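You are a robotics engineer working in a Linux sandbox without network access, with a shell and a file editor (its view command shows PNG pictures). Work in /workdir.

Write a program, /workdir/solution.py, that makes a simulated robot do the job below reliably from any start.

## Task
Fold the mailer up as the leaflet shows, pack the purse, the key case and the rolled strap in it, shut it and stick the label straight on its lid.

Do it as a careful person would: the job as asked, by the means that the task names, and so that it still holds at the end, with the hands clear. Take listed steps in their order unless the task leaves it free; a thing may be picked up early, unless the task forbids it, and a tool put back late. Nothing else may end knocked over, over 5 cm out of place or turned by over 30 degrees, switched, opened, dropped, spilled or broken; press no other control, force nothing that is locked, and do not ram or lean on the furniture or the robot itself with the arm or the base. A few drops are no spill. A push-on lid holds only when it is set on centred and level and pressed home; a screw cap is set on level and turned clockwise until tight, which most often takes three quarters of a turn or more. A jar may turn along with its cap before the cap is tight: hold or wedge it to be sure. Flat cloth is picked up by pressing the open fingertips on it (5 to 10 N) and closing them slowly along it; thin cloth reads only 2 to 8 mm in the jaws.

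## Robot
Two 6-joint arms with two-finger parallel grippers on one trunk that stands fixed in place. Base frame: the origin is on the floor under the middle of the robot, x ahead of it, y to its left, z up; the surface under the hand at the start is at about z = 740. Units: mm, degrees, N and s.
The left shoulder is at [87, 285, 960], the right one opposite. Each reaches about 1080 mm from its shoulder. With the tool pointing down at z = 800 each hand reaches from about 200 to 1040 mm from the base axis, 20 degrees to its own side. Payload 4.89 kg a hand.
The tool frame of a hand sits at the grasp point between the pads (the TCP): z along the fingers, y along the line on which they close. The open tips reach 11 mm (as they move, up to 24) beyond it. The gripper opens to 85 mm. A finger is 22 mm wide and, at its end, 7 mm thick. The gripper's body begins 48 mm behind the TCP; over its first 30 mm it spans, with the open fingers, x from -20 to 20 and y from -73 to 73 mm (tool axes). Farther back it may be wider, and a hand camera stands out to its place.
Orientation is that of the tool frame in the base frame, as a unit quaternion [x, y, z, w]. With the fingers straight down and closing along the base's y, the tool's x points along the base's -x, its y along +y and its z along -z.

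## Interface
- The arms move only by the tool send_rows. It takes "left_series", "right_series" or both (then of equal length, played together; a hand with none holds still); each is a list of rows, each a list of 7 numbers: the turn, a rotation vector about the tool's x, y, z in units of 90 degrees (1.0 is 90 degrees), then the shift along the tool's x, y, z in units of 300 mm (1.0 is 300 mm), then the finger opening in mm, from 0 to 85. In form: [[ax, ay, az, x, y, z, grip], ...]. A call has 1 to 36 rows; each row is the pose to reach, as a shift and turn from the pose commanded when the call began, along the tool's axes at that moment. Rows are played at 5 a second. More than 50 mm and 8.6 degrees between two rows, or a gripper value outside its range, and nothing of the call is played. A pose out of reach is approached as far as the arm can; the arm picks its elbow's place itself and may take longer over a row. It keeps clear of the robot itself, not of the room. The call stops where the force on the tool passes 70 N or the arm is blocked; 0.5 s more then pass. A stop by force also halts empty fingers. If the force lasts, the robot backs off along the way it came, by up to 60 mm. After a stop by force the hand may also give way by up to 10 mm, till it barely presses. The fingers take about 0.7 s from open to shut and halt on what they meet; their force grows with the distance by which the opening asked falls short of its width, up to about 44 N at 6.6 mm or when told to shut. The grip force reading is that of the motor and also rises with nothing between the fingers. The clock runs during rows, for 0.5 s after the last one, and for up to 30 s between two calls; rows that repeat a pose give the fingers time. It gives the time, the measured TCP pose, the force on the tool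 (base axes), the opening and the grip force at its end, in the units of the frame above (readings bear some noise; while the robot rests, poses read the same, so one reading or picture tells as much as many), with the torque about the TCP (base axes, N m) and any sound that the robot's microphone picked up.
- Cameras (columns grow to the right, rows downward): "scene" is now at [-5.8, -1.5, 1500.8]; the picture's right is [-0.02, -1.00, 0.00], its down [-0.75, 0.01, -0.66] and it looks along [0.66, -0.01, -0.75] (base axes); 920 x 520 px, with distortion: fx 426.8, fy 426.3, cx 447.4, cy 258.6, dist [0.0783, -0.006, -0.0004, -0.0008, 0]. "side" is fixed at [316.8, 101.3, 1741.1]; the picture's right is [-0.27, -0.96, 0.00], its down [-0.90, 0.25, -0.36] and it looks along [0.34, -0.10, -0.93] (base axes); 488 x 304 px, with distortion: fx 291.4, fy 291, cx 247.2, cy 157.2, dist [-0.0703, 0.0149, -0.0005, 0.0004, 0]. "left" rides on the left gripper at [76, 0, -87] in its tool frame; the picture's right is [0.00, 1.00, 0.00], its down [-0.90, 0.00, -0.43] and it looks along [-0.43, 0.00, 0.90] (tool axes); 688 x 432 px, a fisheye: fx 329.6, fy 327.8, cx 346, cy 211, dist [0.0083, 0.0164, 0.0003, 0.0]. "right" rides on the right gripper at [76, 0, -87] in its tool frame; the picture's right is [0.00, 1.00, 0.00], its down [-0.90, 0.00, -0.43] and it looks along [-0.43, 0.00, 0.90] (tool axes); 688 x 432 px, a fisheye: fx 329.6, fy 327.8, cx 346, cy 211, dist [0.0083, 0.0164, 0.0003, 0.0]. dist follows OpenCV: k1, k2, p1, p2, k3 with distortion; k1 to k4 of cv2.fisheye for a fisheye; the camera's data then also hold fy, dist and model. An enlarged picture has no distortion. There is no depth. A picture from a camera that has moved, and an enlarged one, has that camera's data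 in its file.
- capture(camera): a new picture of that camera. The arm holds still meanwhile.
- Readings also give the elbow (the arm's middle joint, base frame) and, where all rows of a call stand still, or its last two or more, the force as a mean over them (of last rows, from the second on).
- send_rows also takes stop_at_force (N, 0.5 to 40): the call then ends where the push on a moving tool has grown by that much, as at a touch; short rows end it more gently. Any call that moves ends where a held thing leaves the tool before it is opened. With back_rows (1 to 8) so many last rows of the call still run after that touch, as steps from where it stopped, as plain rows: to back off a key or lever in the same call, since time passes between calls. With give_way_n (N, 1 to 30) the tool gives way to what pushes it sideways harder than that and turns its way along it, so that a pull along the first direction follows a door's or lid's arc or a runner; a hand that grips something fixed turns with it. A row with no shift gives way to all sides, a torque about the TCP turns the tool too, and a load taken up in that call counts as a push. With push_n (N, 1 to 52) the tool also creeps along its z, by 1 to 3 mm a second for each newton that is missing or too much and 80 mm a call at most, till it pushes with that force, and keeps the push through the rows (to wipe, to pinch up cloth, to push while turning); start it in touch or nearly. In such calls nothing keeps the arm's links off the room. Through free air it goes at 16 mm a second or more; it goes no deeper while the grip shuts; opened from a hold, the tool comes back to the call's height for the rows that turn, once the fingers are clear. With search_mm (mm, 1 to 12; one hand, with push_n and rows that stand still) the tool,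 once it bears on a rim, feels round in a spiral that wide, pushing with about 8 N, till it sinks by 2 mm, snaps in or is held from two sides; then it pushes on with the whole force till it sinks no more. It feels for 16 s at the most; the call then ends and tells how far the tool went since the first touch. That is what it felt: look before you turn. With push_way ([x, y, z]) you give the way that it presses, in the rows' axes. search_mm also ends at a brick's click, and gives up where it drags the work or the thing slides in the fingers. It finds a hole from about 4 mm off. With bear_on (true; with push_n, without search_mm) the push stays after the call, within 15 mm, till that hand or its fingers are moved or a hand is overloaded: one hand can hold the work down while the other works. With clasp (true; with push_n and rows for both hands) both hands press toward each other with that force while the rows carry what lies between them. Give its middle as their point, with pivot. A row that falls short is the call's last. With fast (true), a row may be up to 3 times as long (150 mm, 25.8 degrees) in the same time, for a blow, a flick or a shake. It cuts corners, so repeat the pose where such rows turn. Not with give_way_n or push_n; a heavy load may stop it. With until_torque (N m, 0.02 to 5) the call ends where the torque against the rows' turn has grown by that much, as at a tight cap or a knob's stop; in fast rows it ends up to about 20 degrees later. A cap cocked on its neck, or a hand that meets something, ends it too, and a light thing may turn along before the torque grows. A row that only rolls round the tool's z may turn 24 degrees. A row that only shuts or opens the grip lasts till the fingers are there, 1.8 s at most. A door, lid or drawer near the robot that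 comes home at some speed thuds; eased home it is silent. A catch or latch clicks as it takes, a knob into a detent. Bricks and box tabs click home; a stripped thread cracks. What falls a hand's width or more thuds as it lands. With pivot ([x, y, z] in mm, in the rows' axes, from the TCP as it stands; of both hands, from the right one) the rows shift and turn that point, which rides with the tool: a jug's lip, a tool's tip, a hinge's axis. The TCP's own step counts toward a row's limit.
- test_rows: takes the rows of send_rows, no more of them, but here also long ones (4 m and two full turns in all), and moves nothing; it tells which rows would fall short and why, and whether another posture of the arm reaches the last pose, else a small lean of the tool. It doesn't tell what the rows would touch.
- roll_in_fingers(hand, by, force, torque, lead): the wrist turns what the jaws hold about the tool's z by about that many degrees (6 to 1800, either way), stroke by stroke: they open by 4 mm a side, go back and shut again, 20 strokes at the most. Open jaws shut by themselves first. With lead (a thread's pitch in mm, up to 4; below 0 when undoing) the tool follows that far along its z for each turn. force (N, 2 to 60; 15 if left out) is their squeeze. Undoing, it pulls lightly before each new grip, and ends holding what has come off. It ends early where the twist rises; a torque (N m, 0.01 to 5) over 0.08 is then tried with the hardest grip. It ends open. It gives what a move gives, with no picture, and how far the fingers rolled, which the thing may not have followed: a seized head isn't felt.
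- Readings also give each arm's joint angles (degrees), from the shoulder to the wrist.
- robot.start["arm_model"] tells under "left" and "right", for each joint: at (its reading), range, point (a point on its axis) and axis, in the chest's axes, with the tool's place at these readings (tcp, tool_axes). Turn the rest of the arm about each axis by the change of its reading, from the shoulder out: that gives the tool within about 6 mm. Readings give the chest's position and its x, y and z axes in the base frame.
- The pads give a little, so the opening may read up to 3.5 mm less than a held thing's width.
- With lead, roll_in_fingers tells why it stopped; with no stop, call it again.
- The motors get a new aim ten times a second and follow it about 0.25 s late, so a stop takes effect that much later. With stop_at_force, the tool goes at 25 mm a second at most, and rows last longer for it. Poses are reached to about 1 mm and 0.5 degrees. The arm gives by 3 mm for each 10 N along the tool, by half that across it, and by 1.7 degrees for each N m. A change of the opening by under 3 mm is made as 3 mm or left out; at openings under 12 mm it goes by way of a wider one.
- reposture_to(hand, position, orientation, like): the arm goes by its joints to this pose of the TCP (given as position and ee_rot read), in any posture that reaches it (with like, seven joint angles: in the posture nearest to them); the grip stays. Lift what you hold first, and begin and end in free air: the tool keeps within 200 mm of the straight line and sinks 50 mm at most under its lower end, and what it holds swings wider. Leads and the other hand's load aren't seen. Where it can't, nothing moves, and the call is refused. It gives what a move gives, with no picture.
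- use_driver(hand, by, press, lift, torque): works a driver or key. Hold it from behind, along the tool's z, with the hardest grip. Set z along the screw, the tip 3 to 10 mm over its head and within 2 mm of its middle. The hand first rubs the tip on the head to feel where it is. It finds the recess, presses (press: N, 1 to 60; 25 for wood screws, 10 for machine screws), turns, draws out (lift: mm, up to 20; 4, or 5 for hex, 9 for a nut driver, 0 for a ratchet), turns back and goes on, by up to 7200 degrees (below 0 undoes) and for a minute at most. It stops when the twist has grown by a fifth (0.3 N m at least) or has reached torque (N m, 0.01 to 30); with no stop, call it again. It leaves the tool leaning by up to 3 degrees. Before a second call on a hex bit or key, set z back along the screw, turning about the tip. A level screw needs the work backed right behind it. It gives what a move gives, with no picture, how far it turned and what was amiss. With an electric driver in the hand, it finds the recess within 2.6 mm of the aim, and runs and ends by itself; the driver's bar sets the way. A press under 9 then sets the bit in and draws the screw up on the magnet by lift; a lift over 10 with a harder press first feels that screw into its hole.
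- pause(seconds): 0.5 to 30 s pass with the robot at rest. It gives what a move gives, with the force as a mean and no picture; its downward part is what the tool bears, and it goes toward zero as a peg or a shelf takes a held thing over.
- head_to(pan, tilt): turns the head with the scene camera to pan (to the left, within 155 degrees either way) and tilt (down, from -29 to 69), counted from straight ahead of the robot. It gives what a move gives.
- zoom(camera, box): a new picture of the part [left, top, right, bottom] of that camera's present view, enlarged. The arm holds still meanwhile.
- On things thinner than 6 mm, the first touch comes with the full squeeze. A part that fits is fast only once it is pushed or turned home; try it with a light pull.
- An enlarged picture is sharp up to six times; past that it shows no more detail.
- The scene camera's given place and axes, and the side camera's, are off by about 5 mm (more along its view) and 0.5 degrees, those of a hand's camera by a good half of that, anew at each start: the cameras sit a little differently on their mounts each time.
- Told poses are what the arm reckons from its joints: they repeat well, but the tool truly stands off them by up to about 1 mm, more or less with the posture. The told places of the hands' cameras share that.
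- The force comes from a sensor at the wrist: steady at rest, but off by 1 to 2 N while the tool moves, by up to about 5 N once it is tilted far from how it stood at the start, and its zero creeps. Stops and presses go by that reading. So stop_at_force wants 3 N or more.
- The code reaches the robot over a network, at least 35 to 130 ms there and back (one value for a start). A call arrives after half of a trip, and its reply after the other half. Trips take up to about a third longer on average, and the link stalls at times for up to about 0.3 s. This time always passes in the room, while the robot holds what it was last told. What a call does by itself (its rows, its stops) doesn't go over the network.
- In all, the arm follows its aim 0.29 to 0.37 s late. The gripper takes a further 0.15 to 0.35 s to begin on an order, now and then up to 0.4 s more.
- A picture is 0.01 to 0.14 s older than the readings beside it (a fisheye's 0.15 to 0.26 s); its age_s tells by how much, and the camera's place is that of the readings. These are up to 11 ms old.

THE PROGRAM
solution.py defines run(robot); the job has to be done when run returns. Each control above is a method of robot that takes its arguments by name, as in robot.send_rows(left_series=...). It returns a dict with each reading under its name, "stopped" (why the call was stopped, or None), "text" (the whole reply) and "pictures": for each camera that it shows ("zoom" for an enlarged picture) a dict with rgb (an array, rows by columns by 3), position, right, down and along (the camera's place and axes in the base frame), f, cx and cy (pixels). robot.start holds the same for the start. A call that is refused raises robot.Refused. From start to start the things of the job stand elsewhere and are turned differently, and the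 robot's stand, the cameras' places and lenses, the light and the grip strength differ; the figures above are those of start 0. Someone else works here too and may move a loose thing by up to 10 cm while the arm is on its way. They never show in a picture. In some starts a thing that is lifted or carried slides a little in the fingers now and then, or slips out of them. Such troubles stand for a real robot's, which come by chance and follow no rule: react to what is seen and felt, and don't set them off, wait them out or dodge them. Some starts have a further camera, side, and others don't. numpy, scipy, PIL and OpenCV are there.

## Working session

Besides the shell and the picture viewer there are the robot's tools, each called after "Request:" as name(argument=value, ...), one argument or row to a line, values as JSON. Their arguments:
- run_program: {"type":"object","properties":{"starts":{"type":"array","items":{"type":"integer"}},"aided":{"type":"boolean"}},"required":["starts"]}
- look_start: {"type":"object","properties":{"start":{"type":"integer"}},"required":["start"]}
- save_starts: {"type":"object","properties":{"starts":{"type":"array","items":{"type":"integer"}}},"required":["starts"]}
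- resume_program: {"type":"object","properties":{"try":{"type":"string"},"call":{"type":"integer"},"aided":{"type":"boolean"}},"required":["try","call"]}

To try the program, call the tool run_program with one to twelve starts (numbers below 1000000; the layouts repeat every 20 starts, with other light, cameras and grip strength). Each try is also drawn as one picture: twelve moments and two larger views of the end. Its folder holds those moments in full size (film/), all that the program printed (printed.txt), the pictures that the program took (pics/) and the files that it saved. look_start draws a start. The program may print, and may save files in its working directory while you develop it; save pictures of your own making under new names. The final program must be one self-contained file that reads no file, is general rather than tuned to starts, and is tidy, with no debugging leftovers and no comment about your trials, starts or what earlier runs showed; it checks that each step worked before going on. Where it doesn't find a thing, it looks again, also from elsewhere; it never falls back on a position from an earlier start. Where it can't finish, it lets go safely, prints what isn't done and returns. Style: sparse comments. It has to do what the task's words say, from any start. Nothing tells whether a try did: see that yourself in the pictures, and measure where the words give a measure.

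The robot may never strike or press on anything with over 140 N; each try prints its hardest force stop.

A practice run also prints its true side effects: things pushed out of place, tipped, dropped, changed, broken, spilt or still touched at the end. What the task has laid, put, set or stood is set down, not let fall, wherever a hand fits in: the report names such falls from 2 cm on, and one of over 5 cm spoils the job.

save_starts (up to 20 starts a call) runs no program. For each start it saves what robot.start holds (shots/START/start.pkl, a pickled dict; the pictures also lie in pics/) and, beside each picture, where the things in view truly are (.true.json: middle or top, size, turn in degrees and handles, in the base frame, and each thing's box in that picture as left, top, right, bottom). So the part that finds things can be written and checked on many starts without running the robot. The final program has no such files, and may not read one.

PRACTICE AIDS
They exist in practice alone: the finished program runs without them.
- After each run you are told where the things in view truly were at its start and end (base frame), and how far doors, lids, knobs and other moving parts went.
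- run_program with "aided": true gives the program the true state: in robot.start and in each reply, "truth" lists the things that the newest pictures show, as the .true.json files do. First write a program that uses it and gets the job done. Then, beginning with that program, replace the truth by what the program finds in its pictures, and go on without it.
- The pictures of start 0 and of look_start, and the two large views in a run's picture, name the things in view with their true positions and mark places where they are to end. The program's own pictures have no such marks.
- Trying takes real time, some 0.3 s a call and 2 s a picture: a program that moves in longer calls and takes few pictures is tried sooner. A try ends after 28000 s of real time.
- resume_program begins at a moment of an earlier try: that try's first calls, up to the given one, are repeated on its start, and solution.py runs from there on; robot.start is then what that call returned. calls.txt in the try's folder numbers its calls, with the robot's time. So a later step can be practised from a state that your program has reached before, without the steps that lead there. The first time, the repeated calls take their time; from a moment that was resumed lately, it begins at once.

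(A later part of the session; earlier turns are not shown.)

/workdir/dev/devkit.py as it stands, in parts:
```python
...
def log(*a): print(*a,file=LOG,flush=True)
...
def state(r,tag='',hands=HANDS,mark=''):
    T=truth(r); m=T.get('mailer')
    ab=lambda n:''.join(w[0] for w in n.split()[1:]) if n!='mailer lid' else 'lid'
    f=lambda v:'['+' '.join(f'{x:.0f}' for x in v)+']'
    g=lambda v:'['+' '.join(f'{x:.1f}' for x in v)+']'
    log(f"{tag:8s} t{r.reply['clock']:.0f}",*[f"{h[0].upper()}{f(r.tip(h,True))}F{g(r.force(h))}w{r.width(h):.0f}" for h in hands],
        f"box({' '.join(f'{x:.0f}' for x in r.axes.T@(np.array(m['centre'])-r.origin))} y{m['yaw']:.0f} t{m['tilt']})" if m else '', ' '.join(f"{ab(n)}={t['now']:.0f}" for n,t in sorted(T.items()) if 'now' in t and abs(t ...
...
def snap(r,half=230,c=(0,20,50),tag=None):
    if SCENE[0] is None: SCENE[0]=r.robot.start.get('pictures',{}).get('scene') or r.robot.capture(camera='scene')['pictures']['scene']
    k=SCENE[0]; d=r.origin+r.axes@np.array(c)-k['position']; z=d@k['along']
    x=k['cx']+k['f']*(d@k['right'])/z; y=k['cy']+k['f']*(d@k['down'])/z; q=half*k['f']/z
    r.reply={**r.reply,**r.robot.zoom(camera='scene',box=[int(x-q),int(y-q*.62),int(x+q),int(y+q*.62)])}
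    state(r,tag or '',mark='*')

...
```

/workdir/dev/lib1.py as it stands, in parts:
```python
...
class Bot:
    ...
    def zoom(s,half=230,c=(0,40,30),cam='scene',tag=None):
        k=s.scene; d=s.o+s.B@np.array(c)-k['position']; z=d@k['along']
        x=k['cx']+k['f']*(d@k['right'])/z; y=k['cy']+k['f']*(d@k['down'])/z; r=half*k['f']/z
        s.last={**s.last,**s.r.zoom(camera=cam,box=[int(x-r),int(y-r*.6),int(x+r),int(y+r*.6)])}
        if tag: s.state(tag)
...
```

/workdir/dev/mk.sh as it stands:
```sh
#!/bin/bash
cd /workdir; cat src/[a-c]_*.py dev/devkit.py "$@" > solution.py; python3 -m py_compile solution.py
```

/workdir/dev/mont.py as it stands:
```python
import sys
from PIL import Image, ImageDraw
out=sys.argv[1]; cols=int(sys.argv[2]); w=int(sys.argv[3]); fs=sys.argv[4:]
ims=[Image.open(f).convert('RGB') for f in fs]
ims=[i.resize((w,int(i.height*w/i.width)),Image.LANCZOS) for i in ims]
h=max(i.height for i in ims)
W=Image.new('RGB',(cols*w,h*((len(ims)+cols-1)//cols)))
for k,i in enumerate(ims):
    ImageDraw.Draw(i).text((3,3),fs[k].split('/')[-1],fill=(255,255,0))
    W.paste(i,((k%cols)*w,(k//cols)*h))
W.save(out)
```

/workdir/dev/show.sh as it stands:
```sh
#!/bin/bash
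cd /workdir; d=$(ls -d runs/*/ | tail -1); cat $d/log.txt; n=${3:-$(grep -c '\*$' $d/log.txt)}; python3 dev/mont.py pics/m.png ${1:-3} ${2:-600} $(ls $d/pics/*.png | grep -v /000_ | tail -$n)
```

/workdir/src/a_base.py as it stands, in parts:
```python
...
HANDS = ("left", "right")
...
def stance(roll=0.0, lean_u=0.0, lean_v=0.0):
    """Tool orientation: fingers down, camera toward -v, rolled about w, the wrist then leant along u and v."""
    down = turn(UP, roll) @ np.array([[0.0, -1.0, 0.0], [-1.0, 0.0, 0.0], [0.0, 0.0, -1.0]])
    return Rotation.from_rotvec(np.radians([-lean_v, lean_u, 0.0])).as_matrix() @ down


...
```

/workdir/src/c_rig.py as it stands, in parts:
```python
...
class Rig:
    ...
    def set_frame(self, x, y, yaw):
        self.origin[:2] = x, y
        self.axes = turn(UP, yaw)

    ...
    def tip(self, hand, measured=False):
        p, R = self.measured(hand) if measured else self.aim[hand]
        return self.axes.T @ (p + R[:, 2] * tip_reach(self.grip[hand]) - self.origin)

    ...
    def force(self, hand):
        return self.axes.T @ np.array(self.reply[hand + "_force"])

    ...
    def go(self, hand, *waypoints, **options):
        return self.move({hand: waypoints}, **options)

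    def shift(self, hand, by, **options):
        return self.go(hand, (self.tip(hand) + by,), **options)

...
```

View /workdir/pics/m.png

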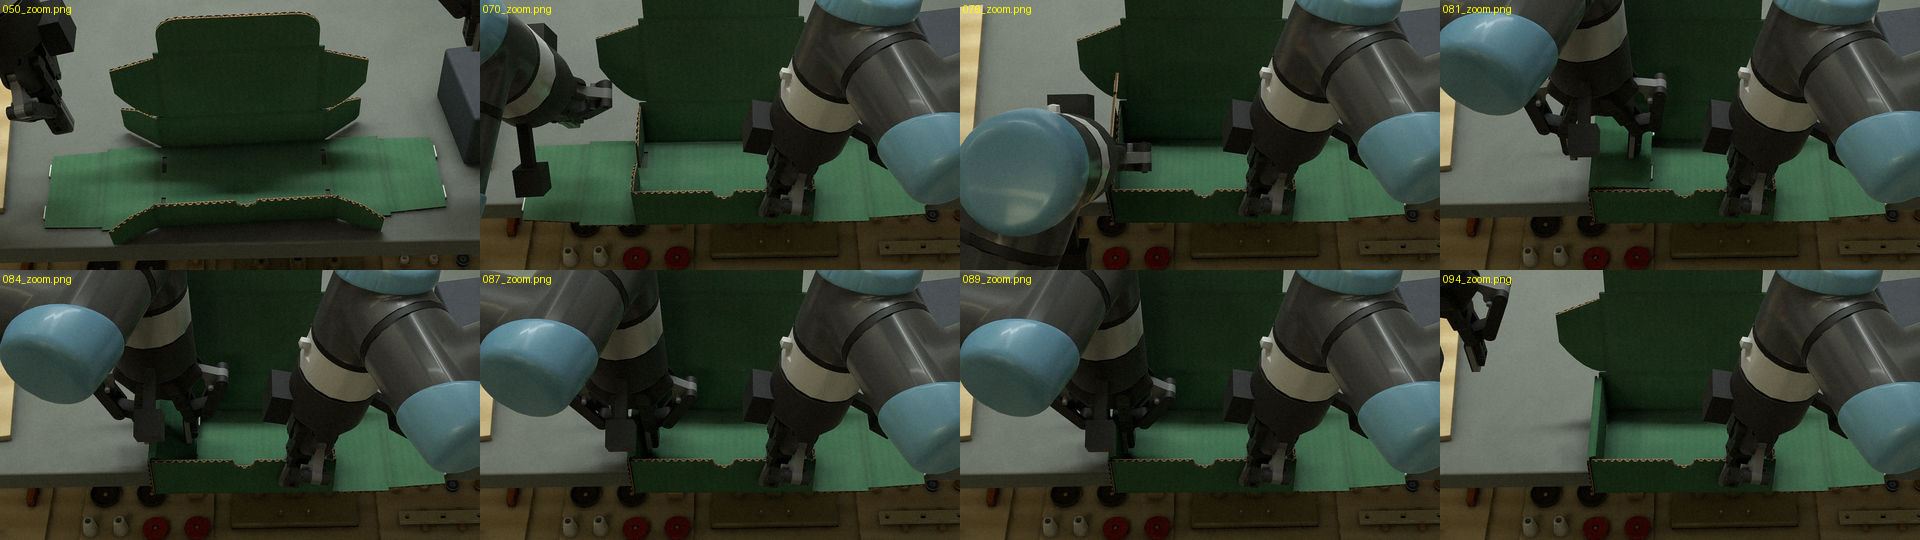

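```bash
cd /workdir && grep -v "send_rows$\|zoom$" runs/028_start0/calls.txt | head; tail -22 runs/028_start0/calls.txt | tr '\n' ';'
```

```text
34 105.6 s capture
49 155.3 s send_rows;50 155.4 s zoom;51 159.7 s send_rows;52 161.4 s send_rows;53 163.4 s send_rows;54 169.0 s send_rows;55 169.1 s zoom;56 171.1 s send_rows;57 174.8 s send_rows;58 177.5 s send_rows;59 177.7 s zoom;60 181.1 s send_rows;61 181.2 s zoom;62 186.1 s send_rows;63 187.8 s send_rows;64 187.9 s zoom;65 189.9 s send_rows;66 190.0 s zoom;67 191.8 s send_rows;68 193.2 s send_rows;69 194.6 s send_rows;70 194.7 s zoom;
```

```bash
cd /workdir && cat > dev/m.py <<'EOF'

def main(r):
    r.set_frame(560, 25, -90)
    r.go('left', ([-100, 0, 100], stance(0, -12), 0), ([-90, 0, 66],), (None,), (None,)); state(r, 'over')
    for z in (60, 57, 55, 53, 51, 49):
        r.go('left', ([-90, 0, z],), (None,)); state(r, f'z{z}')
    r.go('left', ([-90, 0, 90],), ([-200, -20, 140],)); snap(r, tag='off')
    log(r.reply['text'])
    log([t for t in r.reply['truth'] if 'inner' in t['name']])
    r.reply = {**r.reply, **r.robot.zoom(camera='scene', box=[360, 300, 440, 350])}; state(r, mark='*')
    r.go('left', ([-40, -20, 140], stance(90, 0)), (None,), (None,)); r.reply = {**r.reply, **r.robot.capture(camera='left')}; state(r, mark='*')
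EOF
python3 - <<'EOF'
s=open('/workdir/dev/m.py').read()
s=s.replace("r.go('left', ([-40, -20, 140], stance(90, 0))","r.go('left', ([-130, -10, 140], stance(90, -10))")
open('/workdir/dev/m.py','w').write(s)
EOF
dev/mk.sh dev/s1.py dev/s2.py dev/m.py
```

```text
(no output)
```

Request:
resume_program(
  try="028_start0",
  call=70,
  aided=true,
)

```text
start 0: the program ran to its end; ended at 209 s after 13 calls; force stops 0; side effects: parcel front is still touched; picture: runs/029_start0/film.png
truly, at the start (base frame, mm): mailer middle [637.0, 42.0, 741.0], turned -81.0 degrees; purse middle [617.0, 347.0, 758.0], turned -77.0 degrees; mailer inside top [641.0, 43.0, 743.0], turned -81.0 degrees; key case middle [702.0, 357.0, 758.0], turned -88.0 degrees; rolled strap middle [786.0, 366.0, 759.0], turned 97.0 degrees; label middle [633.0, -272.0, 815.0], turned -82.0 degrees; label feeder middle [692.0, -263.0, 777.0], turned -82.0 degrees; mailer right inner wall middle [665.0, -138.0, 741.0], turned to 0.0 degrees (shut 90.0, open 0.0); mailer right wall top middle [660.0, -108.0, 741.0], turned to 0.0 degrees (shut 90.0, open 0.0); mailer right front ear middle [575.0, -82.0, 741.0], turned to -0.0 degrees (shut 90.0, open 0.0); mailer right outer wall middle [655.0, -77.0, 741.0], turned to -0.0 degrees (shut 90.0, open 0.0); mailer right back ear middle [734.0, -58.0, 741.0], turned to 0.0 degrees (shut 90.0, open 0.0); mailer front wall middle [557.0, 30.0, 741.0], turned to -0.0 degrees (shut 90.0, open 0.0); mailer left inner wall middle [610.0, 222.0, 741.0], turned to 0.0 degrees (shut 90.0, open 0.0); order board middle [702.0, 357.0, 744.0], turned -83.0 degrees; mailer right lid wing middle [813.0, -34.0, 741.0], turned to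 0.0 degrees (shut 90.0, open 0.0)
truly, at the end (base frame, mm): mailer middle [560.0, 25.0, 743.0], turned -90.0 degrees; purse middle [617.0, 347.0, 758.0], turned -77.0 degrees; mailer inside top [564.0, 25.0, 745.0], turned -90.0 degrees; key case middle [702.0, 357.0, 758.0], turned -88.0 degrees; rolled strap middle [786.0, 366.0, 759.0], turned 97.0 degrees; label middle [633.0, -272.0, 815.0], turned -82.0 degrees; mailer right front ear middle [529.0, -64.0, 768.0], turned to 92.2 degrees (shut 90.0, open 0.0); mailer front wall middle [506.0, 25.0, 771.0], turned to 89.8 degrees (shut 90.0, open 0.0); mailer left lid wing middle [625.0, 125.0, 853.0], turned to 6.4 degrees (shut 90.0, open 0.0); mailer right outer wall middle [560.0, -96.0, 742.0], turned to 1.1 degrees (shut 90.0, open 0.0); mailer left inner wall middle [560.0, 126.0, 805.0], turned to 64.1 degrees (shut 90.0, open 0.0); mailer left wall top middle [560.0, 151.0, 792.0], turned to 42.9 degrees (shut 90.0, open 0.0); mailer right wall top middle [560.0, -127.0, 742.0], turned to 0.3 degrees (shut 90.0, open 0.0); mailer back wall middle [617.0, 24.0, 771.0], turned to 82.8 degrees (shut 90.0, open 0.0); mailer right back ear middle [629.0, -86.0, 766.0], turned to -29.8 degrees (shut 90.0, open 0.0); mailer left outer wall middle [560.0, 135.0, 767.0], turned to 51.5 degrees (shut 90.0, open 0.0)
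truly, parts that move: mailer right inner wall turns from 90 (shut) to 0 (open) degrees: 0 at the start, 0 to 0 on the way, -0 at the end; mailer right wall top turns from 90 (shut) to 0 (open) degrees: 0 at the start, 0 to 0.5 on the way, 0.3 at the end; mailer right front ear turns from 90 (shut) to 0 (open) degrees: -0 at the start, -50.1 to 172 on the way, 92.2 at the end; mailer right outer wall turns from 90 (shut) to 0 (open) degrees: -0 at the start, -0.4 to 1.6 on the way, 1.1 at the end; mailer right back ear turns from 90 (shut) to 0 (open) degrees: 0 at the start, -68.3 to 0.1 on the way, -29.8 at the end; mailer front wall turns from 90 (shut) to 0 (open) degrees: -0 at the start, -0 to 152.5 on the way, 89.8 at the end; mailer left inner wall turns from 90 (shut) to 0 (open) degrees: 0 at the start, 0 to 109.9 on the way, 64.1 at the end; mailer right lid wing turns from 90 (shut) to 0 (open) degrees: 0 at the start, -1.4 to 0.1 on the way, -1.4 at the end
```

```bash
cd /workdir && dev/show.sh 3 640
```

```text
start    t195 L[-208 -6 148]F[0.8 0.2 -0.1]w30 R[44 -54 23]F[-0.6 -0.1 -0.2]w3 box(0 0 4 y-90 t1) bw=83 fw=90 lfe=90 liw=108 llw=6 rbe=-30 rfe=92
over     t197 L[-90 1 65]F[0.3 -0.3 -0.5]w0 R[44 -54 23]F[-0.2 0.4 -0.2]w3 box(0 0 4 y-90 t1) fw=90 lbe=90 lfe=90 liw=108 llw=6 low=90 lwt=70 rfe=92
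z60      t198 L[-90 0 60]F[-0.7 0.0 2.7]w0 R[44 -54 22]F[0.0 0.5 -0.7]w3 box(1 -0 2 y-90 t1) fw=90 lbe=90 lfe=90 liw=109 llw=6 low=90 lwt=70 rfe=92
z57      t199 L[-91 0 58]F[1.0 -0.6 5.1]w0 R[44 -54 22]F[-0.3 0.5 -0.5]w3 box(1 -0 2 y-90 t0) fw=90 lbe=90 lfe=90 liw=109 llw=6 low=90 lwt=70 rfe=92
z55      t200 L[-91 0 58]F[0.7 -1.5 9.9]w0 R[44 -54 21]F[-0.7 0.4 -0.7]w3 box(1 -0 1 y-90 t0) fw=90 lbe=90 lfe=90 liw=109 llw=6 low=90 lwt=70 rfe=92
z53      t201 L[-91 0 58]F[0.3 -2.6 15.2]w0 R[44 -54 21]F[-0.7 0.7 -0.3]w3 box(1 -0 1 y-90 t0) fw=90 lbe=90 lfe=90 liw=109 llw=6 low=90 lwt=70 rfe=92
z51      t202 L[-91 0 58]F[-0.0 -4.1 19.9]w0 R[44 -54 22]F[-0.6 1.3 -0.8]w3 box(1 -0 1 y-90 t0) fw=90 lbe=90 lfe=90 liw=109 llw=6 low=90 lwt=70 rfe=92
z49      t204 L[-91 0 58]F[-0.0 -5.4 24.9]w0 R[44 -54 22]F[-0.8 1.7 -0.4]w3 box(1 -0 1 y-90 t0) fw=90 lbe=90 lfe=90 liw=108 llw=6 low=90 lwt=70 rfe=92
off      t205 L[-200 -20 140]F[1.3 -0.0 -1.1]w0 R[44 -54 22]F[-0.1 0.2 -0.6]w3 box(0 0 3 y-90 t1) bw=83 fw=90 lfe=89 liw=64 llw=6 lwt=43 rbe=-30 rfe=92*
3.92 times; it has an f, cx and cy of its own
[{'name': 'mailer left inner wall', 'centre': [560.0, 126.0, 805.0], 'handles': [[560.0, 108.0, 812.0]], 'moves': 'turns', 'axis': [1.0, 0.0, 0.0], 'pivot': [560.0, 151.0, 796.0], 'now': 64.2, 'shut_open': [90.0, 0.0]}]
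         t205 L[-200 -20 140]F[1.3 -0.0 -1.1]w0 R[44 -54 22]F[-0.1 0.2 -0.6]w3 box(0 0 3 y-90 t1) bw=83 fw=90 lfe=89 liw=64 llw=6 lwt=43 rbe=-30 rfe=92*
         t209 L[-130 -9 139]F[0.5 -0.5 -0.8]w0 R[44 -54 22]F[-0.7 0.0 -0.5]w3 box(0 0 3 y-90 t1) bw=83 fw=90 liw=64 llw=6 low=52 lwt=43 rbe=-30 rfe=92*
```

View /workdir/pics/m.png

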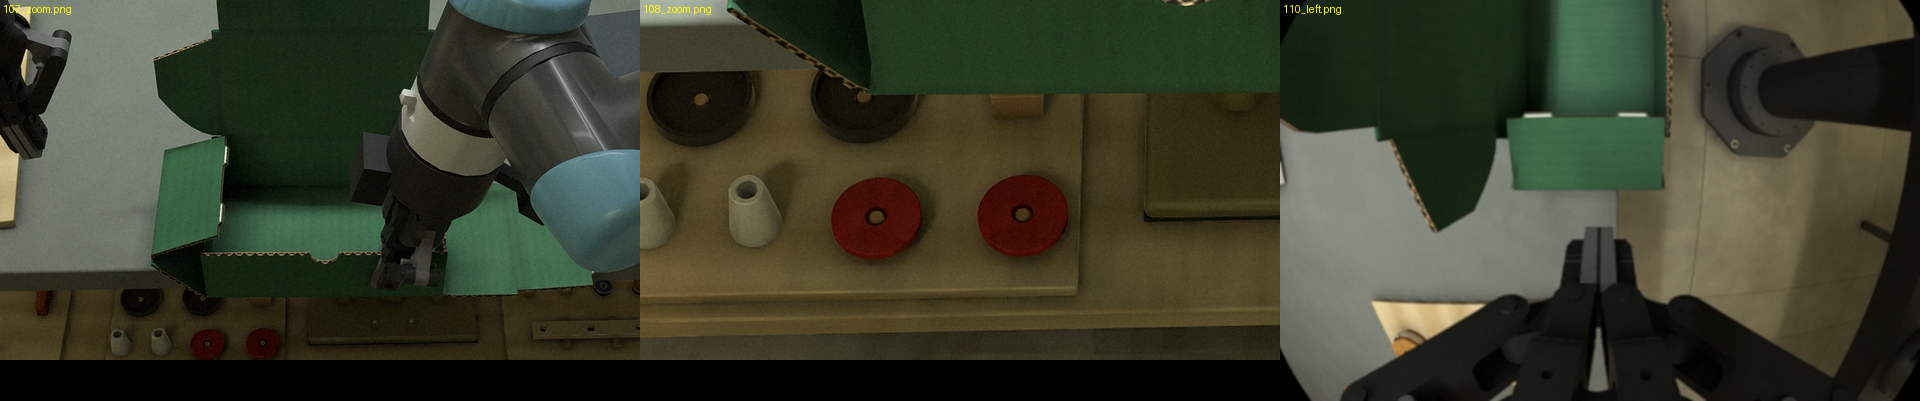

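```bash
cd /workdir && cat > dev/m.py <<'EOF'

def main(r):
    r.set_frame(560, 25, -90)
    log(r.reply['text']); log(list(r.reply))
    r.go('left', (None, None, 0), (None,), (None,), (None,)); state(r, 'pinch')
    for i in range(8):
        r.shift('left', [0, 0, -2]); state(r, f'd{i}')
        if r.force('left')[2] > 50: break
    log(r.reply['text'])
    r.go('left', (None, None, 24), (None,), (None,)); state(r, 'open')
    r.shift('left', [0, 0, 90]); r.shift('left', [-120, 0, 40]); snap(r, tag='off')
    r.reply = r.robot.pause(seconds=10); snap(r, tag='later')
EOF
sed -i "s/f\"{ab(n)}={t\['now'\]:.0f}\"/f\"{ab(n)}={t['now']:.{1 if 'inner' in n or 'top' in n else 0}f}\"/" dev/devkit.py
dev/mk.sh dev/s1.py dev/s2.py dev/m.py
```

```text
(no output)
```

Request:
resume_program(
  try="028_start0",
  call=63,
  aided=true,
)

```text
start 0: the program ran to its end; ended at 214 s after 16 calls; force stops 0; side effects: parcel front is still touched; picture: runs/030_start0/film.png
truly, at the start (base frame, mm): mailer middle [637.0, 42.0, 741.0], turned -81.0 degrees; purse middle [617.0, 347.0, 758.0], turned -77.0 degrees; mailer inside top [641.0, 43.0, 743.0], turned -81.0 degrees; key case middle [702.0, 357.0, 758.0], turned -88.0 degrees; rolled strap middle [786.0, 366.0, 759.0], turned 97.0 degrees; label middle [633.0, -272.0, 815.0], turned -82.0 degrees; label feeder middle [692.0, -263.0, 777.0], turned -82.0 degrees; mailer right inner wall middle [665.0, -138.0, 741.0], turned to 0.0 degrees (shut 90.0, open 0.0); mailer right wall top middle [660.0, -108.0, 741.0], turned to 0.0 degrees (shut 90.0, open 0.0); mailer right front ear middle [575.0, -82.0, 741.0], turned to -0.0 degrees (shut 90.0, open 0.0); mailer right outer wall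 middle [655.0, -77.0, 741.0], turned to -0.0 degrees (shut 90.0, open 0.0); mailer right back ear middle [734.0, -58.0, 741.0], turned to 0.0 degrees (shut 90.0, open 0.0); mailer front wall middle [557.0, 30.0, 741.0], turned to -0.0 degrees (shut 90.0, open 0.0); mailer left inner wall middle [610.0, 222.0, 741.0], turned to 0.0 degrees (shut 90.0, open 0.0); order board middle [702.0, 357.0, 744.0], turned -83.0 degrees; mailer right lid wing middle [813.0, -34.0, 741.0], turned to 0.0 degrees (shut 90.0, open 0.0)
truly, at the end (base frame, mm): mailer middle [561.0, 30.0, 762.0], turned -90.0 degrees; purse middle [617.0, 347.0, 758.0], turned -77.0 degrees; mailer inside top [565.0, 29.0, 764.0], turned -90.0 degrees; key case middle [702.0, 357.0, 758.0], turned -88.0 degrees; rolled strap middle [786.0, 366.0, 759.0], turned 97.0 degrees; label middle [633.0, -272.0, 815.0], turned -82.0 degrees; mailer front wall middle [507.0, 25.0, 786.0], turned to 92.6 degrees (shut 90.0, open 0.0); mailer right front ear middle [531.0, -62.0, 767.0], turned to 92.0 degrees (shut 90.0, open 0.0); mailer right outer wall middle [562.0, -89.0, 743.0], turned to 12.0 degrees (shut 90.0, open 0.0); mailer left wall top middle [557.0, 144.0, 834.0], turned to 43.2 degrees (shut 90.0, open 0.0); mailer back wall middle [616.0, 24.0, 793.0], turned to 85.2 degrees (shut 90.0, open 0.0); mailer right wall top middle [562.0, -120.0, 743.0], turned to 1.0 degrees (shut 90.0, open 0.0); mailer left inner wall middle [557.0, 116.0, 841.0], turned to 64.6 degrees (shut 90.0, open 0.0); mailer left outer wall middle [559.0, 133.0, 806.0], turned to 52.2 degrees (shut 90.0, open 0.0); mailer right back ear middle [629.0, -83.0, 768.0], turned to -31.4 degrees (shut 90.0, open 0.0); mailer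 left lid wing middle [614.0, 107.0, 893.0], turned to 6.4 degrees (shut 90.0, open 0.0)
truly, parts that move: mailer right inner wall turns from 90 (shut) to 0 (open) degrees: 0 at the start, 0 to 0 on the way, -0 at the end; mailer right wall top turns from 90 (shut) to 0 (open) degrees: 0 at the start, 0 to 1 on the way, 1 at the end; mailer right front ear turns from 90 (shut) to 0 (open) degrees: -0 at the start, -50.1 to 172 on the way, 92 at the end; mailer right outer wall turns from 90 (shut) to 0 (open) degrees: -0 at the start, -0.4 to 14.5 on the way, 12 at the end; mailer right back ear turns from 90 (shut) to 0 (open) degrees: 0 at the start, -68.3 to 0.1 on the way, -31.4 at the end; mailer front wall turns from 90 (shut) to 0 (open) degrees: -0 at the start, -0 to 152.5 on the way, 92.6 at the end; mailer left inner wall turns from 90 (shut) to 0 (open) degrees: 0 at the start, 0 to 109.8 on the way, 64.6 at the end; mailer right lid wing turns from 90 (shut) to 0 (open) degrees: 0 at the start, -1.4 to 0.1 on the way, -1.4 at the end
```

```bash
cd /workdir && dev/show.sh 3 640 | cut -c1-260
```

```text
start    t188 L[-87 -5 18]F[-0.6 0.2 -0.5]w14 R[44 -54 23]F[1.0 -0.0 -0.2]w3 box(0 0 4 y-90 t1) bw=83 fw=90 lbe=89 lfe=90 liw=106.8 llw=6 low=90 lwt=69.9 rfe=92
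clock: 187.8
left_position: [554.7, 112.4, 782.2]
left_ee_rot: [0.0, 1.0, 0.001, 0.0]
left_force: [0.2, 0.6, -0.5]
left_wrist_torque: [0.09, 0.03, 0.0]
left_grip_width: 14.0
left_gripper_force: 0.9
left_joint angles: [18.6, 30.6, 0.0, 109.7, 140.3, 90.1, 18.6]
left_elbow: [263.1, 343.9, 1326.0]
right_position: [505.8, -25.2, 786.2]
right_ee_rot: [-0.701, 0.701, 0.092, 0.093]
right_force: [0.0, -1.0, -0.2]
right_wrist_torque: [-0.05, 0.02, -0.02]
right_grip_width: 2.9
right_gripper_force: 38.5
right_joint angles: [22.7, 29.9, 0.0, 114.6, 150.6, 76.2, -66.5]
right_elbow: [253.0, -331.9, 1327.8]
left joints allow a turn about the tool's z of: [190.0, -150.0]
chest position: [0.0, 0.2, 960.0]
chest axes: [[1.0, 0.0, 0.0], [0.0, 1.0, 0.0], [0.0, 0.0, 1.0]]
head pan, tilt: [-1.0, 49.0]
['stopped', 'text', 'clock', 'left_position', 'left_ee_rot', 'left_force', 'left_wrist_torque', 'left_grip_width', 'left_gripper_force', 'left_joint angles', 'left_elbow', 'right_position', 'right_ee_rot', 'right_force', 'right_wrist_torque', 'right_grip_width
pinch    t190 L[-89 -5 17]F[-2.9 0.3 -0.1]w9 R[44 -54 23]F[2.8 -0.2 -0.2]w3 box(1 -0 4 y-90 t1) bw=83 fw=90 lbe=90 lfe=90 liw=109.8 llw=6 low=90 lwt=70.3 rfe=92
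d0       t191 L[-89 -5 16]F[-2.3 -0.1 0.6]w9 R[45 -54 22]F[2.5 -0.0 -0.6]w3 box(1 -0 3 y-90 t1) bw=83 fw=90 lbe=90 lfe=90 liw=109.7 llw=6 low=90 lwt=70.4 rfe=92
d1       t192 L[-89 -5 15]F[-2.7 -0.5 2.1]w9 R[45 -54 22]F[2.4 0.4 -0.5]w3 box(1 -0 2 y-90 t0) bw=83 fw=90 lbe=90 lfe=90 liw=109.6 llw=6 low=90 lwt=70.6 rfe=92
d2       t193 L[-88 -5 14]F[-3.2 -1.2 4.5]w9 R[45 -54 21]F[2.1 1.2 -0.4]w3 box(2 -0 2 y-90 t0) bw=83 fw=90 lbe=90 lfe=90 liw=109.4 llw=6 low=90 lwt=70.7 rfe=92
d3       t194 L[-88 -5 14]F[-4.1 -2.2 10.2]w9 R[45 -54 21]F[2.3 1.2 -0.2]w3 box(2 -0 1 y-90 t0) bw=83 fw=90 lbe=90 lfe=90 liw=109.4 llw=6 low=90 lwt=70.8 rfe=92
d4       t195 L[-88 -5 14]F[-4.5 -3.8 15.1]w9 R[45 -54 21]F[2.3 1.4 -0.3]w3 box(2 -0 1 y-90 t0) bw=83 fw=90 lbe=90 lfe=90 liw=109.4 llw=6 low=90 lwt=70.8 rfe=92
d5       t196 L[-88 -5 14]F[-5.4 -4.8 19.8]w9 R[45 -54 21]F[2.4 1.4 -0.5]w3 box(2 -0 1 y-90 t0) bw=83 fw=90 lbe=90 lfe=90 liw=109.4 llw=6 low=90 lwt=70.8 rfe=92
d6       t196 L[-88 -5 14]F[-5.4 -6.3 25.0]w9 R[45 -54 21]F[2.4 1.6 -0.4]w3 box(2 -0 1 y-90 t0) bw=83 fw=90 lbe=90 lfe=90 liw=109.4 llw=6 low=90 lwt=70.8 rfe=92
d7       t198 L[-88 -4 14]F[-6.1 -7.3 29.4]w9 R[45 -54 21]F[2.2 1.8 -0.3]w3 box(2 -0 1 y-90 t0) bw=83 fw=90 lbe=90 lfe=90 liw=109.3 llw=6 low=90 lwt=70.8 rfe=92
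clock: 197.5
left_position: [555.5, 113.0, 777.9]
left_ee_rot: [0.003, 1.0, 0.003, 0.001]
left_force: [-7.3, 6.1, 29.4]
left_wrist_torque: [0.28, 0.2, -0.15]
left_grip_width: 9.4
left_gripper_force: 43.9
left_joint angles: [18.7, 31.3, 0.0, 109.5, 140.7, 90.4, 18.4]
left_elbow: [266.9, 342.9, 1323.0]
right_position: [505.8, -26.0, 784.9]
right_ee_rot: [-0.7, 0.703, 0.084, 0.087]
right_force: [1.8, -2.2, -0.3]
right_wrist_torque: [-0.75, -0.04, -0.15]
right_grip_width: 2.9
right_gripper_force: 38.9
right_joint angles: [23.2, 30.1, 0.0, 114.2, 150.0, 77.4, -66.0]
right_elbow: [253.0, -330.0, 1328.0]
left joints allow a turn about the tool's z of: [190.0, -150.0]
chest position: [-0.5, 0.2, 960.0]
chest axes: [[1.0, 0.0, 0.0006], [0.0, 1.0, 0.0], [-0.0006, 0.0, 1.0]]
head pan, tilt: [-1.0, 49.0]
open     t200 L[-87 -5 3]F[1.4 0.2 3.2]w24 R[44 -54 22]F[-2.0 -0.1 -0.5]w3 box(-0 -1 2 y-90 t0) bw=83 fw=90 lbe=89 lfe=89 liw=103.2 llw=6 low=89 lwt=65.1 rfe=92
off      t203 L[-208 -6 132]F[0.5 0.2 -0.3]w24 R[43 -53 28]F[-2.6 1.1 10.0]w3 box(-5 1 23 y-89 t13) bw=85 fw=93 liw=64.6 llw=6 low=52 lwt=43.2 rbe=-31 rfe=92 row=12*
later    t214 L[-208 -6 132]F[0.7 0.4 -0.6]w24 R[43 -53 28]F[-2.1 0.4 9.6]w3 box(-5 1 22 y-90 t12) bw=85 fw=93 liw=64.6 llw=6 low=52 lwt=43.2 rbe=-31 rfe=92 row=12*
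```

```bash
cd /workdir && cat >> dev/devkit.py <<'EOF'

def peek(r, cam, at, half=40):
    k = r.robot.capture(camera=cam)['pictures'][cam]
    d = r.origin + r.axes @ np.array(at, float) - k['position']
    x, y, z = d @ k['right'], d @ k['down'], d @ k['along']
    if cam in HANDS:
        rr = np.hypot(x, y); th = np.arctan2(rr, z); x, y = x / rr * th, y / rr * th
    else: x, y = x / z, y / z
    x, y, q = k['cx'] + k['f'] * x, k['cy'] + k['f'] * y, half * k['f'] / np.linalg.norm(d)
    H, W = k['rgb'].shape[:2]
    try: r.reply = {**r.reply, **r.robot.zoom(camera=cam, box=[int(max(0, x - q)), int(max(0, y - q)), int(min(W, x + q)), int(min(H, y + q))])}
    except Exception as e: log(e)
    state(r, 'peek')
EOF
cat > dev/m.py <<'EOF'

def main(r):
    r.set_frame(560, 25, -90)
    peek(r, 'scene', (-88, 0, 30), 75)
    r.go('left', ([-110, 0, 90], stance(90, -25), 60), (None,), (None,))
    peek(r, 'left', (-86, 0, 3), 60)
    r.go('left', ([-125, 0, 70], stance(90, 5), 60), (None,), (None,))
    peek(r, 'left', (-86, 0, 3), 55)
    r.go('left', ([-90, 0, 90], stance(0, 0, 0), 60), (None,), (None,))
    peek(r, 'left', (-89, -50, 55), 25)
    r.go('left', ([-90, -10, 75], stance(0, 0, -35), 60), (None,), (None,))
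    peek(r, 'left', (-89, -50, 45), 25)
EOF
dev/mk.sh dev/s1.py dev/s2.py dev/m.py
```

```text
(no output)
```

Request:
resume_program(
  try="028_start0",
  call=70,
  aided=true,
)

```text
start 0: the program ran to its end; ended at 208 s after 14 calls; force stops 0; side effects: parcel front is still touched; picture: runs/031_start0/film.png
truly, at the start (base frame, mm): mailer middle [637.0, 42.0, 741.0], turned -81.0 degrees; purse middle [617.0, 347.0, 758.0], turned -77.0 degrees; mailer inside top [641.0, 43.0, 743.0], turned -81.0 degrees; key case middle [702.0, 357.0, 758.0], turned -88.0 degrees; rolled strap middle [786.0, 366.0, 759.0], turned 97.0 degrees; label middle [633.0, -272.0, 815.0], turned -82.0 degrees; label feeder middle [692.0, -263.0, 777.0], turned -82.0 degrees; mailer right inner wall middle [665.0, -138.0, 741.0], turned to 0.0 degrees (shut 90.0, open 0.0); mailer right wall top middle [660.0, -108.0, 741.0], turned to 0.0 degrees (shut 90.0, open 0.0); mailer right front ear middle [575.0, -82.0, 741.0], turned to -0.0 degrees (shut 90.0, open 0.0); mailer right outer wall middle [655.0, -77.0, 741.0], turned to -0.0 degrees (shut 90.0, open 0.0); mailer right back ear middle [734.0, -58.0, 741.0], turned to 0.0 degrees (shut 90.0, open 0.0); mailer front wall middle [557.0, 30.0, 741.0], turned to -0.0 degrees (shut 90.0, open 0.0); mailer left inner wall middle [610.0, 222.0, 741.0], turned to 0.0 degrees (shut 90.0, open 0.0); order board middle [702.0, 357.0, 744.0], turned -83.0 degrees; mailer right lid wing middle [813.0, -34.0, 741.0], turned to 0.0 degrees (shut 90.0, open 0.0)
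truly, at the end (base frame, mm): mailer middle [560.0, 25.0, 744.0], turned -90.0 degrees; purse middle [617.0, 347.0, 758.0], turned -77.0 degrees; mailer inside top [564.0, 25.0, 745.0], turned -90.0 degrees; key case middle [702.0, 357.0, 758.0], turned -88.0 degrees; rolled strap middle [786.0, 366.0, 759.0], turned 97.0 degrees; label middle [633.0, -272.0, 815.0], turned -82.0 degrees; mailer left wall top middle [560.0, 114.0, 802.0], turned to 70.3 degrees (shut 90.0, open 0.0); mailer right front ear middle [529.0, -64.0, 768.0], turned to 92.2 degrees (shut 90.0, open 0.0); mailer front wall middle [506.0, 25.0, 771.0], turned to 89.9 degrees (shut 90.0, open 0.0); mailer left inner wall middle [560.0, 111.0, 776.0], turned to 108.5 degrees (shut 90.0, open 0.0); mailer left front ear middle [529.0, 115.0, 772.0], turned to 89.5 degrees (shut 90.0, open 0.0); mailer left outer wall middle [560.0, 118.0, 773.0], turned to 89.8 degrees (shut 90.0, open 0.0); mailer left lid wing middle [626.0, 124.0, 853.0], turned to 6.3 degrees (shut 90.0, open 0.0); mailer right outer wall middle [560.0, -96.0, 741.0], turned to 1.3 degrees (shut 90.0, open 0.0); mailer right wall top middle [559.0, -127.0, 742.0], turned to 0.3 degrees (shut 90.0, open 0.0); mailer back wall middle [617.0, 24.0, 771.0], turned to 82.4 degrees (shut 90.0, open 0.0)
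truly, parts that move: mailer right inner wall turns from 90 (shut) to 0 (open) degrees: 0 at the start, 0 to 0 on the way, 0 at the end; mailer right wall top turns from 90 (shut) to 0 (open) degrees: 0 at the start, 0 to 0.3 on the way, 0.3 at the end; mailer right front ear turns from 90 (shut) to 0 (open) degrees: -0 at the start, -0 to 92.2 on the way, 92.2 at the end; mailer right outer wall turns from 90 (shut) to 0 (open) degrees: -0 at the start, -0 to 1.3 on the way, 1.3 at the end; mailer right back ear turns from 90 (shut) to 0 (open) degrees: 0 at the start, -29.8 to 0 on the way, -29.8 at the end; mailer front wall turns from 90 (shut) to 0 (open) degrees: -0 at the start, -0 to 89.9 on the way, 89.9 at the end; mailer left inner wall turns from 90 (shut) to 0 (open) degrees: 0 at the start, 0 to 108.5 on the way, 108.5 at the end; mailer right lid wing turns from 90 (shut) to 0 (open) degrees: 0 at the start, -1.3 to 0 on the way, -1.3 at the end
```

```bash
cd /workdir && cat runs/031_start0/log.txt | cut -c1-220; python3 dev/mont.py pics/m.png 3 640 $(ls runs/031_start0/pics/*zoom.png | tail -5)
```

```text
start    t195 L[-208 -6 148]F[0.8 0.2 -0.1]w30 R[44 -54 23]F[-0.6 -0.1 -0.2]w3 box(0 0 4 y-90 t1) bw=83 fw=90 lfe=90 liw=108.5 llw=6 rbe=-30 rfe=92
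peek     t195 L[-208 -6 148]F[0.8 0.2 -0.1]w30 R[44 -54 23]F[-0.6 -0.1 -0.2]w3 box(0 0 4 y-90 t1) bw=83 fw=90 lfe=90 liw=108.5 llw=6 rbe=-30 rfe=92
peek     t199 L[-110 1 89]F[0.8 -0.2 -0.6]w61 R[44 -54 23]F[-0.1 0.1 -0.3]w3 box(0 0 4 y-90 t1) bw=83 fw=90 lbe=90 lfe=90 liw=108.5 llw=6 low=90 lwt=70.3 rfe=92
peek     t202 L[-125 0 70]F[0.1 0.2 0.2]w61 R[44 -54 23]F[-0.5 0.2 -0.4]w3 box(0 0 4 y-90 t1) fw=90 lbe=90 lfe=90 liw=108.5 llw=6 low=90 lwt=70.3 rfe=92
peek     t205 L[-90 1 89]F[0.2 -0.2 -0.1]w61 R[44 -54 23]F[-0.5 0.1 -0.4]w3 box(0 0 4 y-90 t1) bw=82 fw=90 lfe=90 liw=108.5 llw=6 low=90 lwt=70.3 rfe=92
peek     t208 L[-90 -10 75]F[0.1 -0.0 0.8]w61 R[44 -54 23]F[-0.4 -0.1 -0.4]w3 box(0 0 4 y-90 t1) bw=82 fw=90 lfe=90 liw=108.5 llw=6 low=90 lwt=70.3 rfe=92
```

View /workdir/pics/m.png

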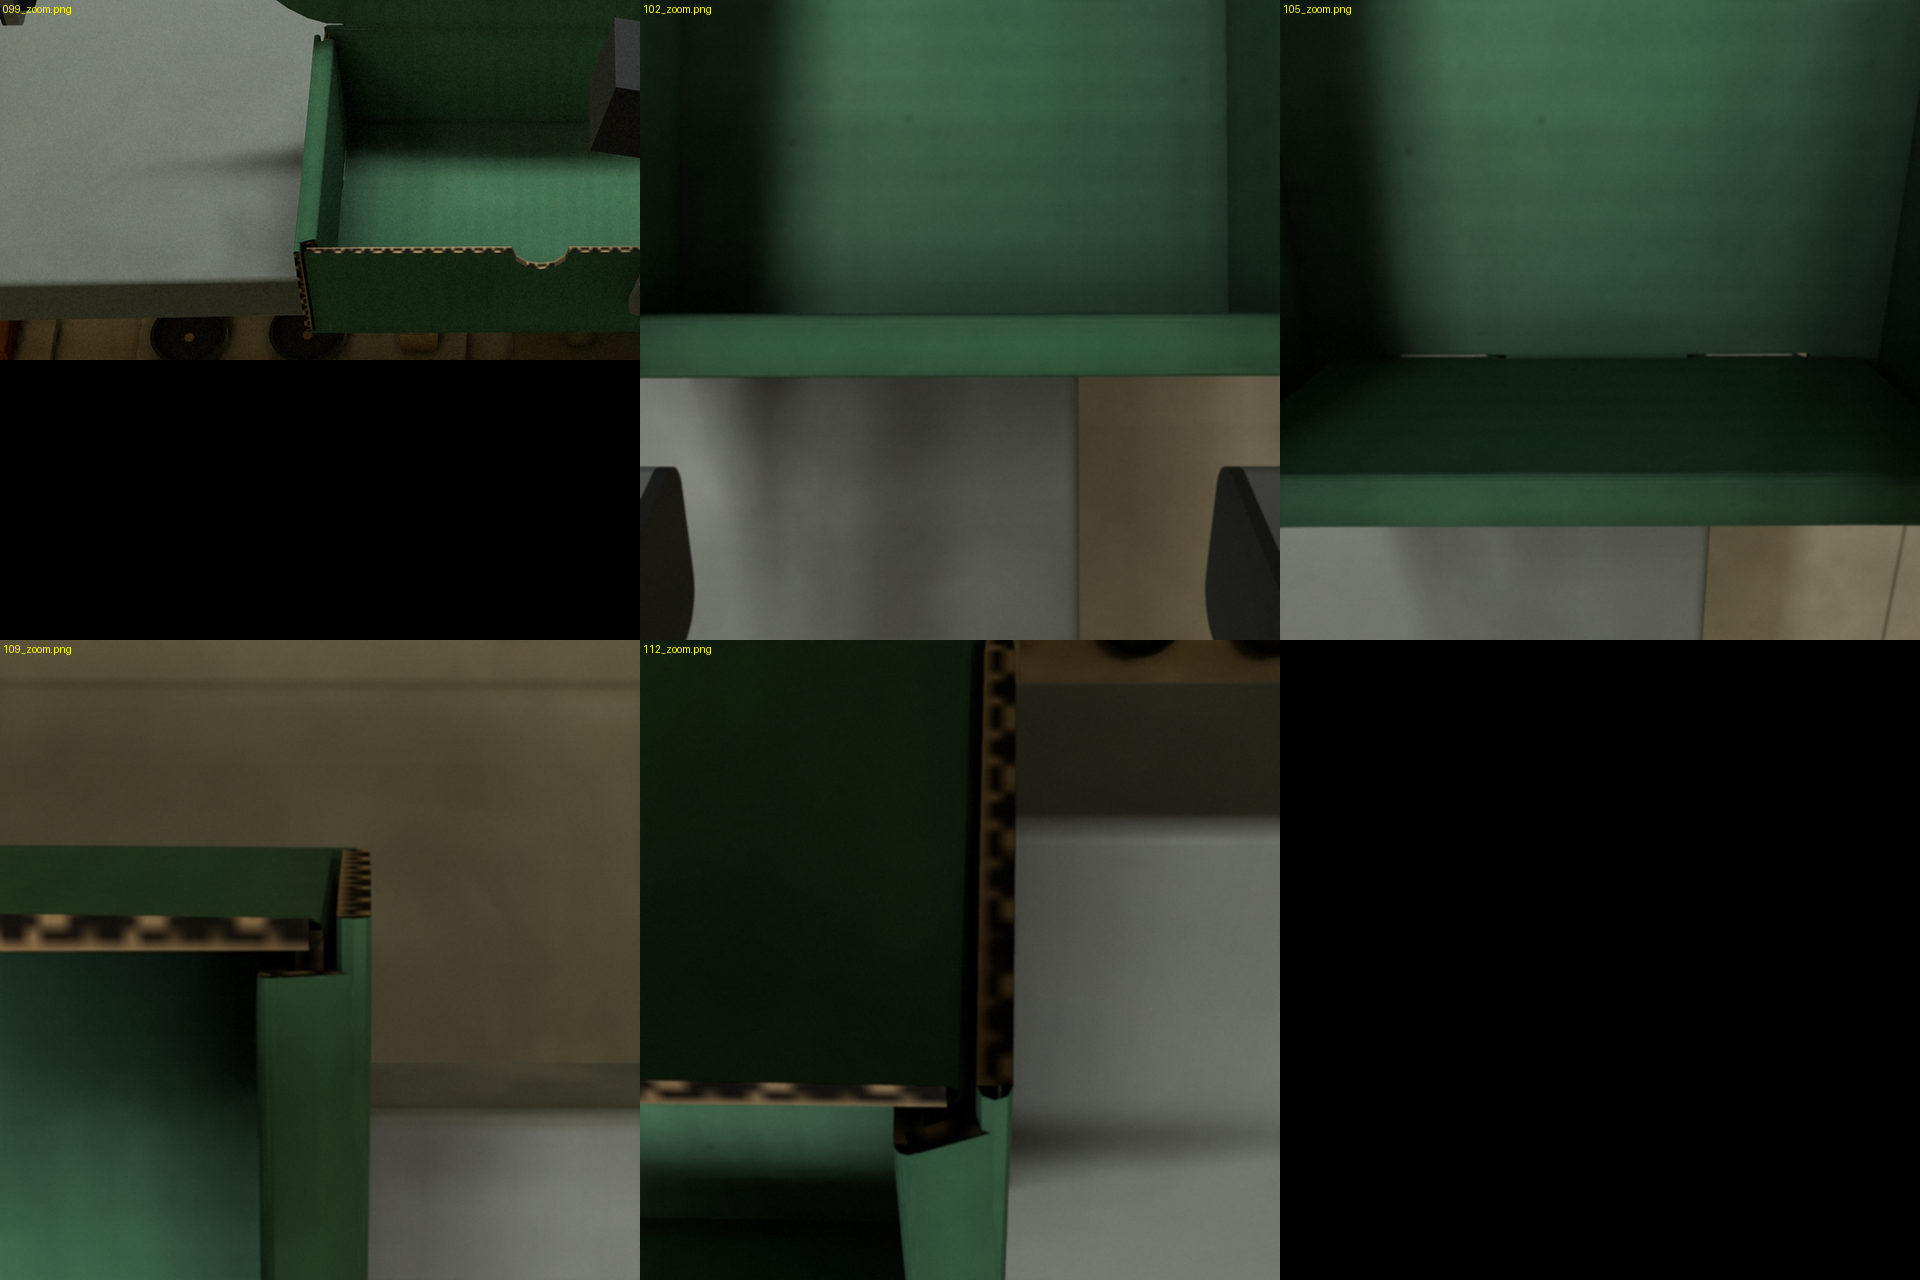

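```bash
cd /workdir && cat > dev/m.py <<'EOF'

def main(r):
    r.set_frame(560, 25, -90)
    r.go('left', ([-80, -3, 30], None, 30), ([-84, -3, 29], None, 22), ([-88, -3, 29], None, 14), (None,), (None,)); state(r, 'w14')
    r.go('left', ([-89, -3, 29], None, 8), (None,), (None,), (None,)); state(r, 'pinch'); log(r.reply['left_gripper_force'])
    for i in range(10):
        r.shift('left', [0, 0, -3]); state(r, f'd{i}')
        if r.force('left')[2] > 50 or r.tip('left', True)[2] < 10: break
    r.go('left', (r.tip('left', True),)); state(r, 'relax')
    r.go('left', (None, None, 24), (None,), (None,)); state(r, 'open')
    r.shift('left', [0, 0, 70]); r.shift('left', [-120, 0, 40]); snap(r, tag='off')
EOF
dev/mk.sh dev/s1.py dev/s2.py dev/m.py
```

```text
(no output)
```

Request:
resume_program(
  try="028_start0",
  call=61,
  aided=true,
)

```text
start 0: the program ran to its end; ended at 200 s after 18 calls; force stops 0; side effects: parcel front is still touched; picture: runs/032_start0/film.png
truly, at the start (base frame, mm): mailer middle [637.0, 42.0, 741.0], turned -81.0 degrees; purse middle [617.0, 347.0, 758.0], turned -77.0 degrees; mailer inside top [641.0, 43.0, 743.0], turned -81.0 degrees; key case middle [702.0, 357.0, 758.0], turned -88.0 degrees; rolled strap middle [786.0, 366.0, 759.0], turned 97.0 degrees; label middle [633.0, -272.0, 815.0], turned -82.0 degrees; label feeder middle [692.0, -263.0, 777.0], turned -82.0 degrees; mailer right inner wall middle [665.0, -138.0, 741.0], turned to 0.0 degrees (shut 90.0, open 0.0); mailer right wall top middle [660.0, -108.0, 741.0], turned to 0.0 degrees (shut 90.0, open 0.0); mailer right front ear middle [575.0, -82.0, 741.0], turned to -0.0 degrees (shut 90.0, open 0.0); mailer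 right outer wall middle [655.0, -77.0, 741.0], turned to -0.0 degrees (shut 90.0, open 0.0); mailer right back ear middle [734.0, -58.0, 741.0], turned to 0.0 degrees (shut 90.0, open 0.0); mailer front wall middle [557.0, 30.0, 741.0], turned to -0.0 degrees (shut 90.0, open 0.0); mailer left inner wall middle [610.0, 222.0, 741.0], turned to 0.0 degrees (shut 90.0, open 0.0); order board middle [702.0, 357.0, 744.0], turned -83.0 degrees; mailer right lid wing middle [813.0, -34.0, 741.0], turned to 0.0 degrees (shut 90.0, open 0.0)
truly, at the end (base frame, mm): mailer middle [560.0, 24.0, 743.0], turned -90.0 degrees; purse middle [617.0, 347.0, 758.0], turned -77.0 degrees; mailer inside top [564.0, 24.0, 744.0], turned -90.0 degrees; key case middle [702.0, 357.0, 758.0], turned -88.0 degrees; rolled strap middle [786.0, 366.0, 759.0], turned 97.0 degrees; label middle [633.0, -272.0, 815.0], turned -82.0 degrees; mailer right front ear middle [529.0, -65.0, 768.0], turned to 92.2 degrees (shut 90.0, open 0.0); mailer front wall middle [506.0, 24.0, 770.0], turned to 89.8 degrees (shut 90.0, open 0.0); mailer right outer wall middle [560.0, -97.0, 742.0], turned to 1.0 degrees (shut 90.0, open 0.0); mailer back wall middle [615.0, 24.0, 770.0], turned to 87.9 degrees (shut 90.0, open 0.0); mailer right wall top middle [560.0, -127.0, 742.0], turned to 0.3 degrees (shut 90.0, open 0.0); mailer left lid wing middle [616.0, 125.0, 852.0], turned to 6.4 degrees (shut 90.0, open 0.0); mailer right back ear middle [626.0, -86.0, 767.0], turned to -29.8 degrees (shut 90.0, open 0.0); mailer lid middle [618.0, 23.0, 850.0], turned to -0.1 degrees (shut 90.0, open 0.0); mailer right lid wing middle [618.0, -79.0, 850.0], turned to -1.3 degrees (shut 90.0, open 0.0); mailer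 left front ear middle [529.0, 114.0, 770.0], turned to 89.5 degrees (shut 90.0, open 0.0)
truly, parts that move: mailer right inner wall turns from 90 (shut) to 0 (open) degrees: 0 at the start, 0 to 0 on the way, -0 at the end; mailer right wall top turns from 90 (shut) to 0 (open) degrees: 0 at the start, 0 to 0.5 on the way, 0.3 at the end; mailer right front ear turns from 90 (shut) to 0 (open) degrees: -0 at the start, -50.1 to 172 on the way, 92.2 at the end; mailer right outer wall turns from 90 (shut) to 0 (open) degrees: -0 at the start, -0.4 to 1.6 on the way, 1 at the end; mailer right back ear turns from 90 (shut) to 0 (open) degrees: 0 at the start, -68.3 to 0.1 on the way, -29.8 at the end; mailer front wall turns from 90 (shut) to 0 (open) degrees: -0 at the start, -0 to 152.5 on the way, 89.8 at the end; mailer left inner wall turns from 90 (shut) to 0 (open) degrees: 0 at the start, 0 to 110.7 on the way, 100.2 at the end; mailer right lid wing turns from 90 (shut) to 0 (open) degrees: 0 at the start, -1.4 to 0.1 on the way, -1.3 at the end
```

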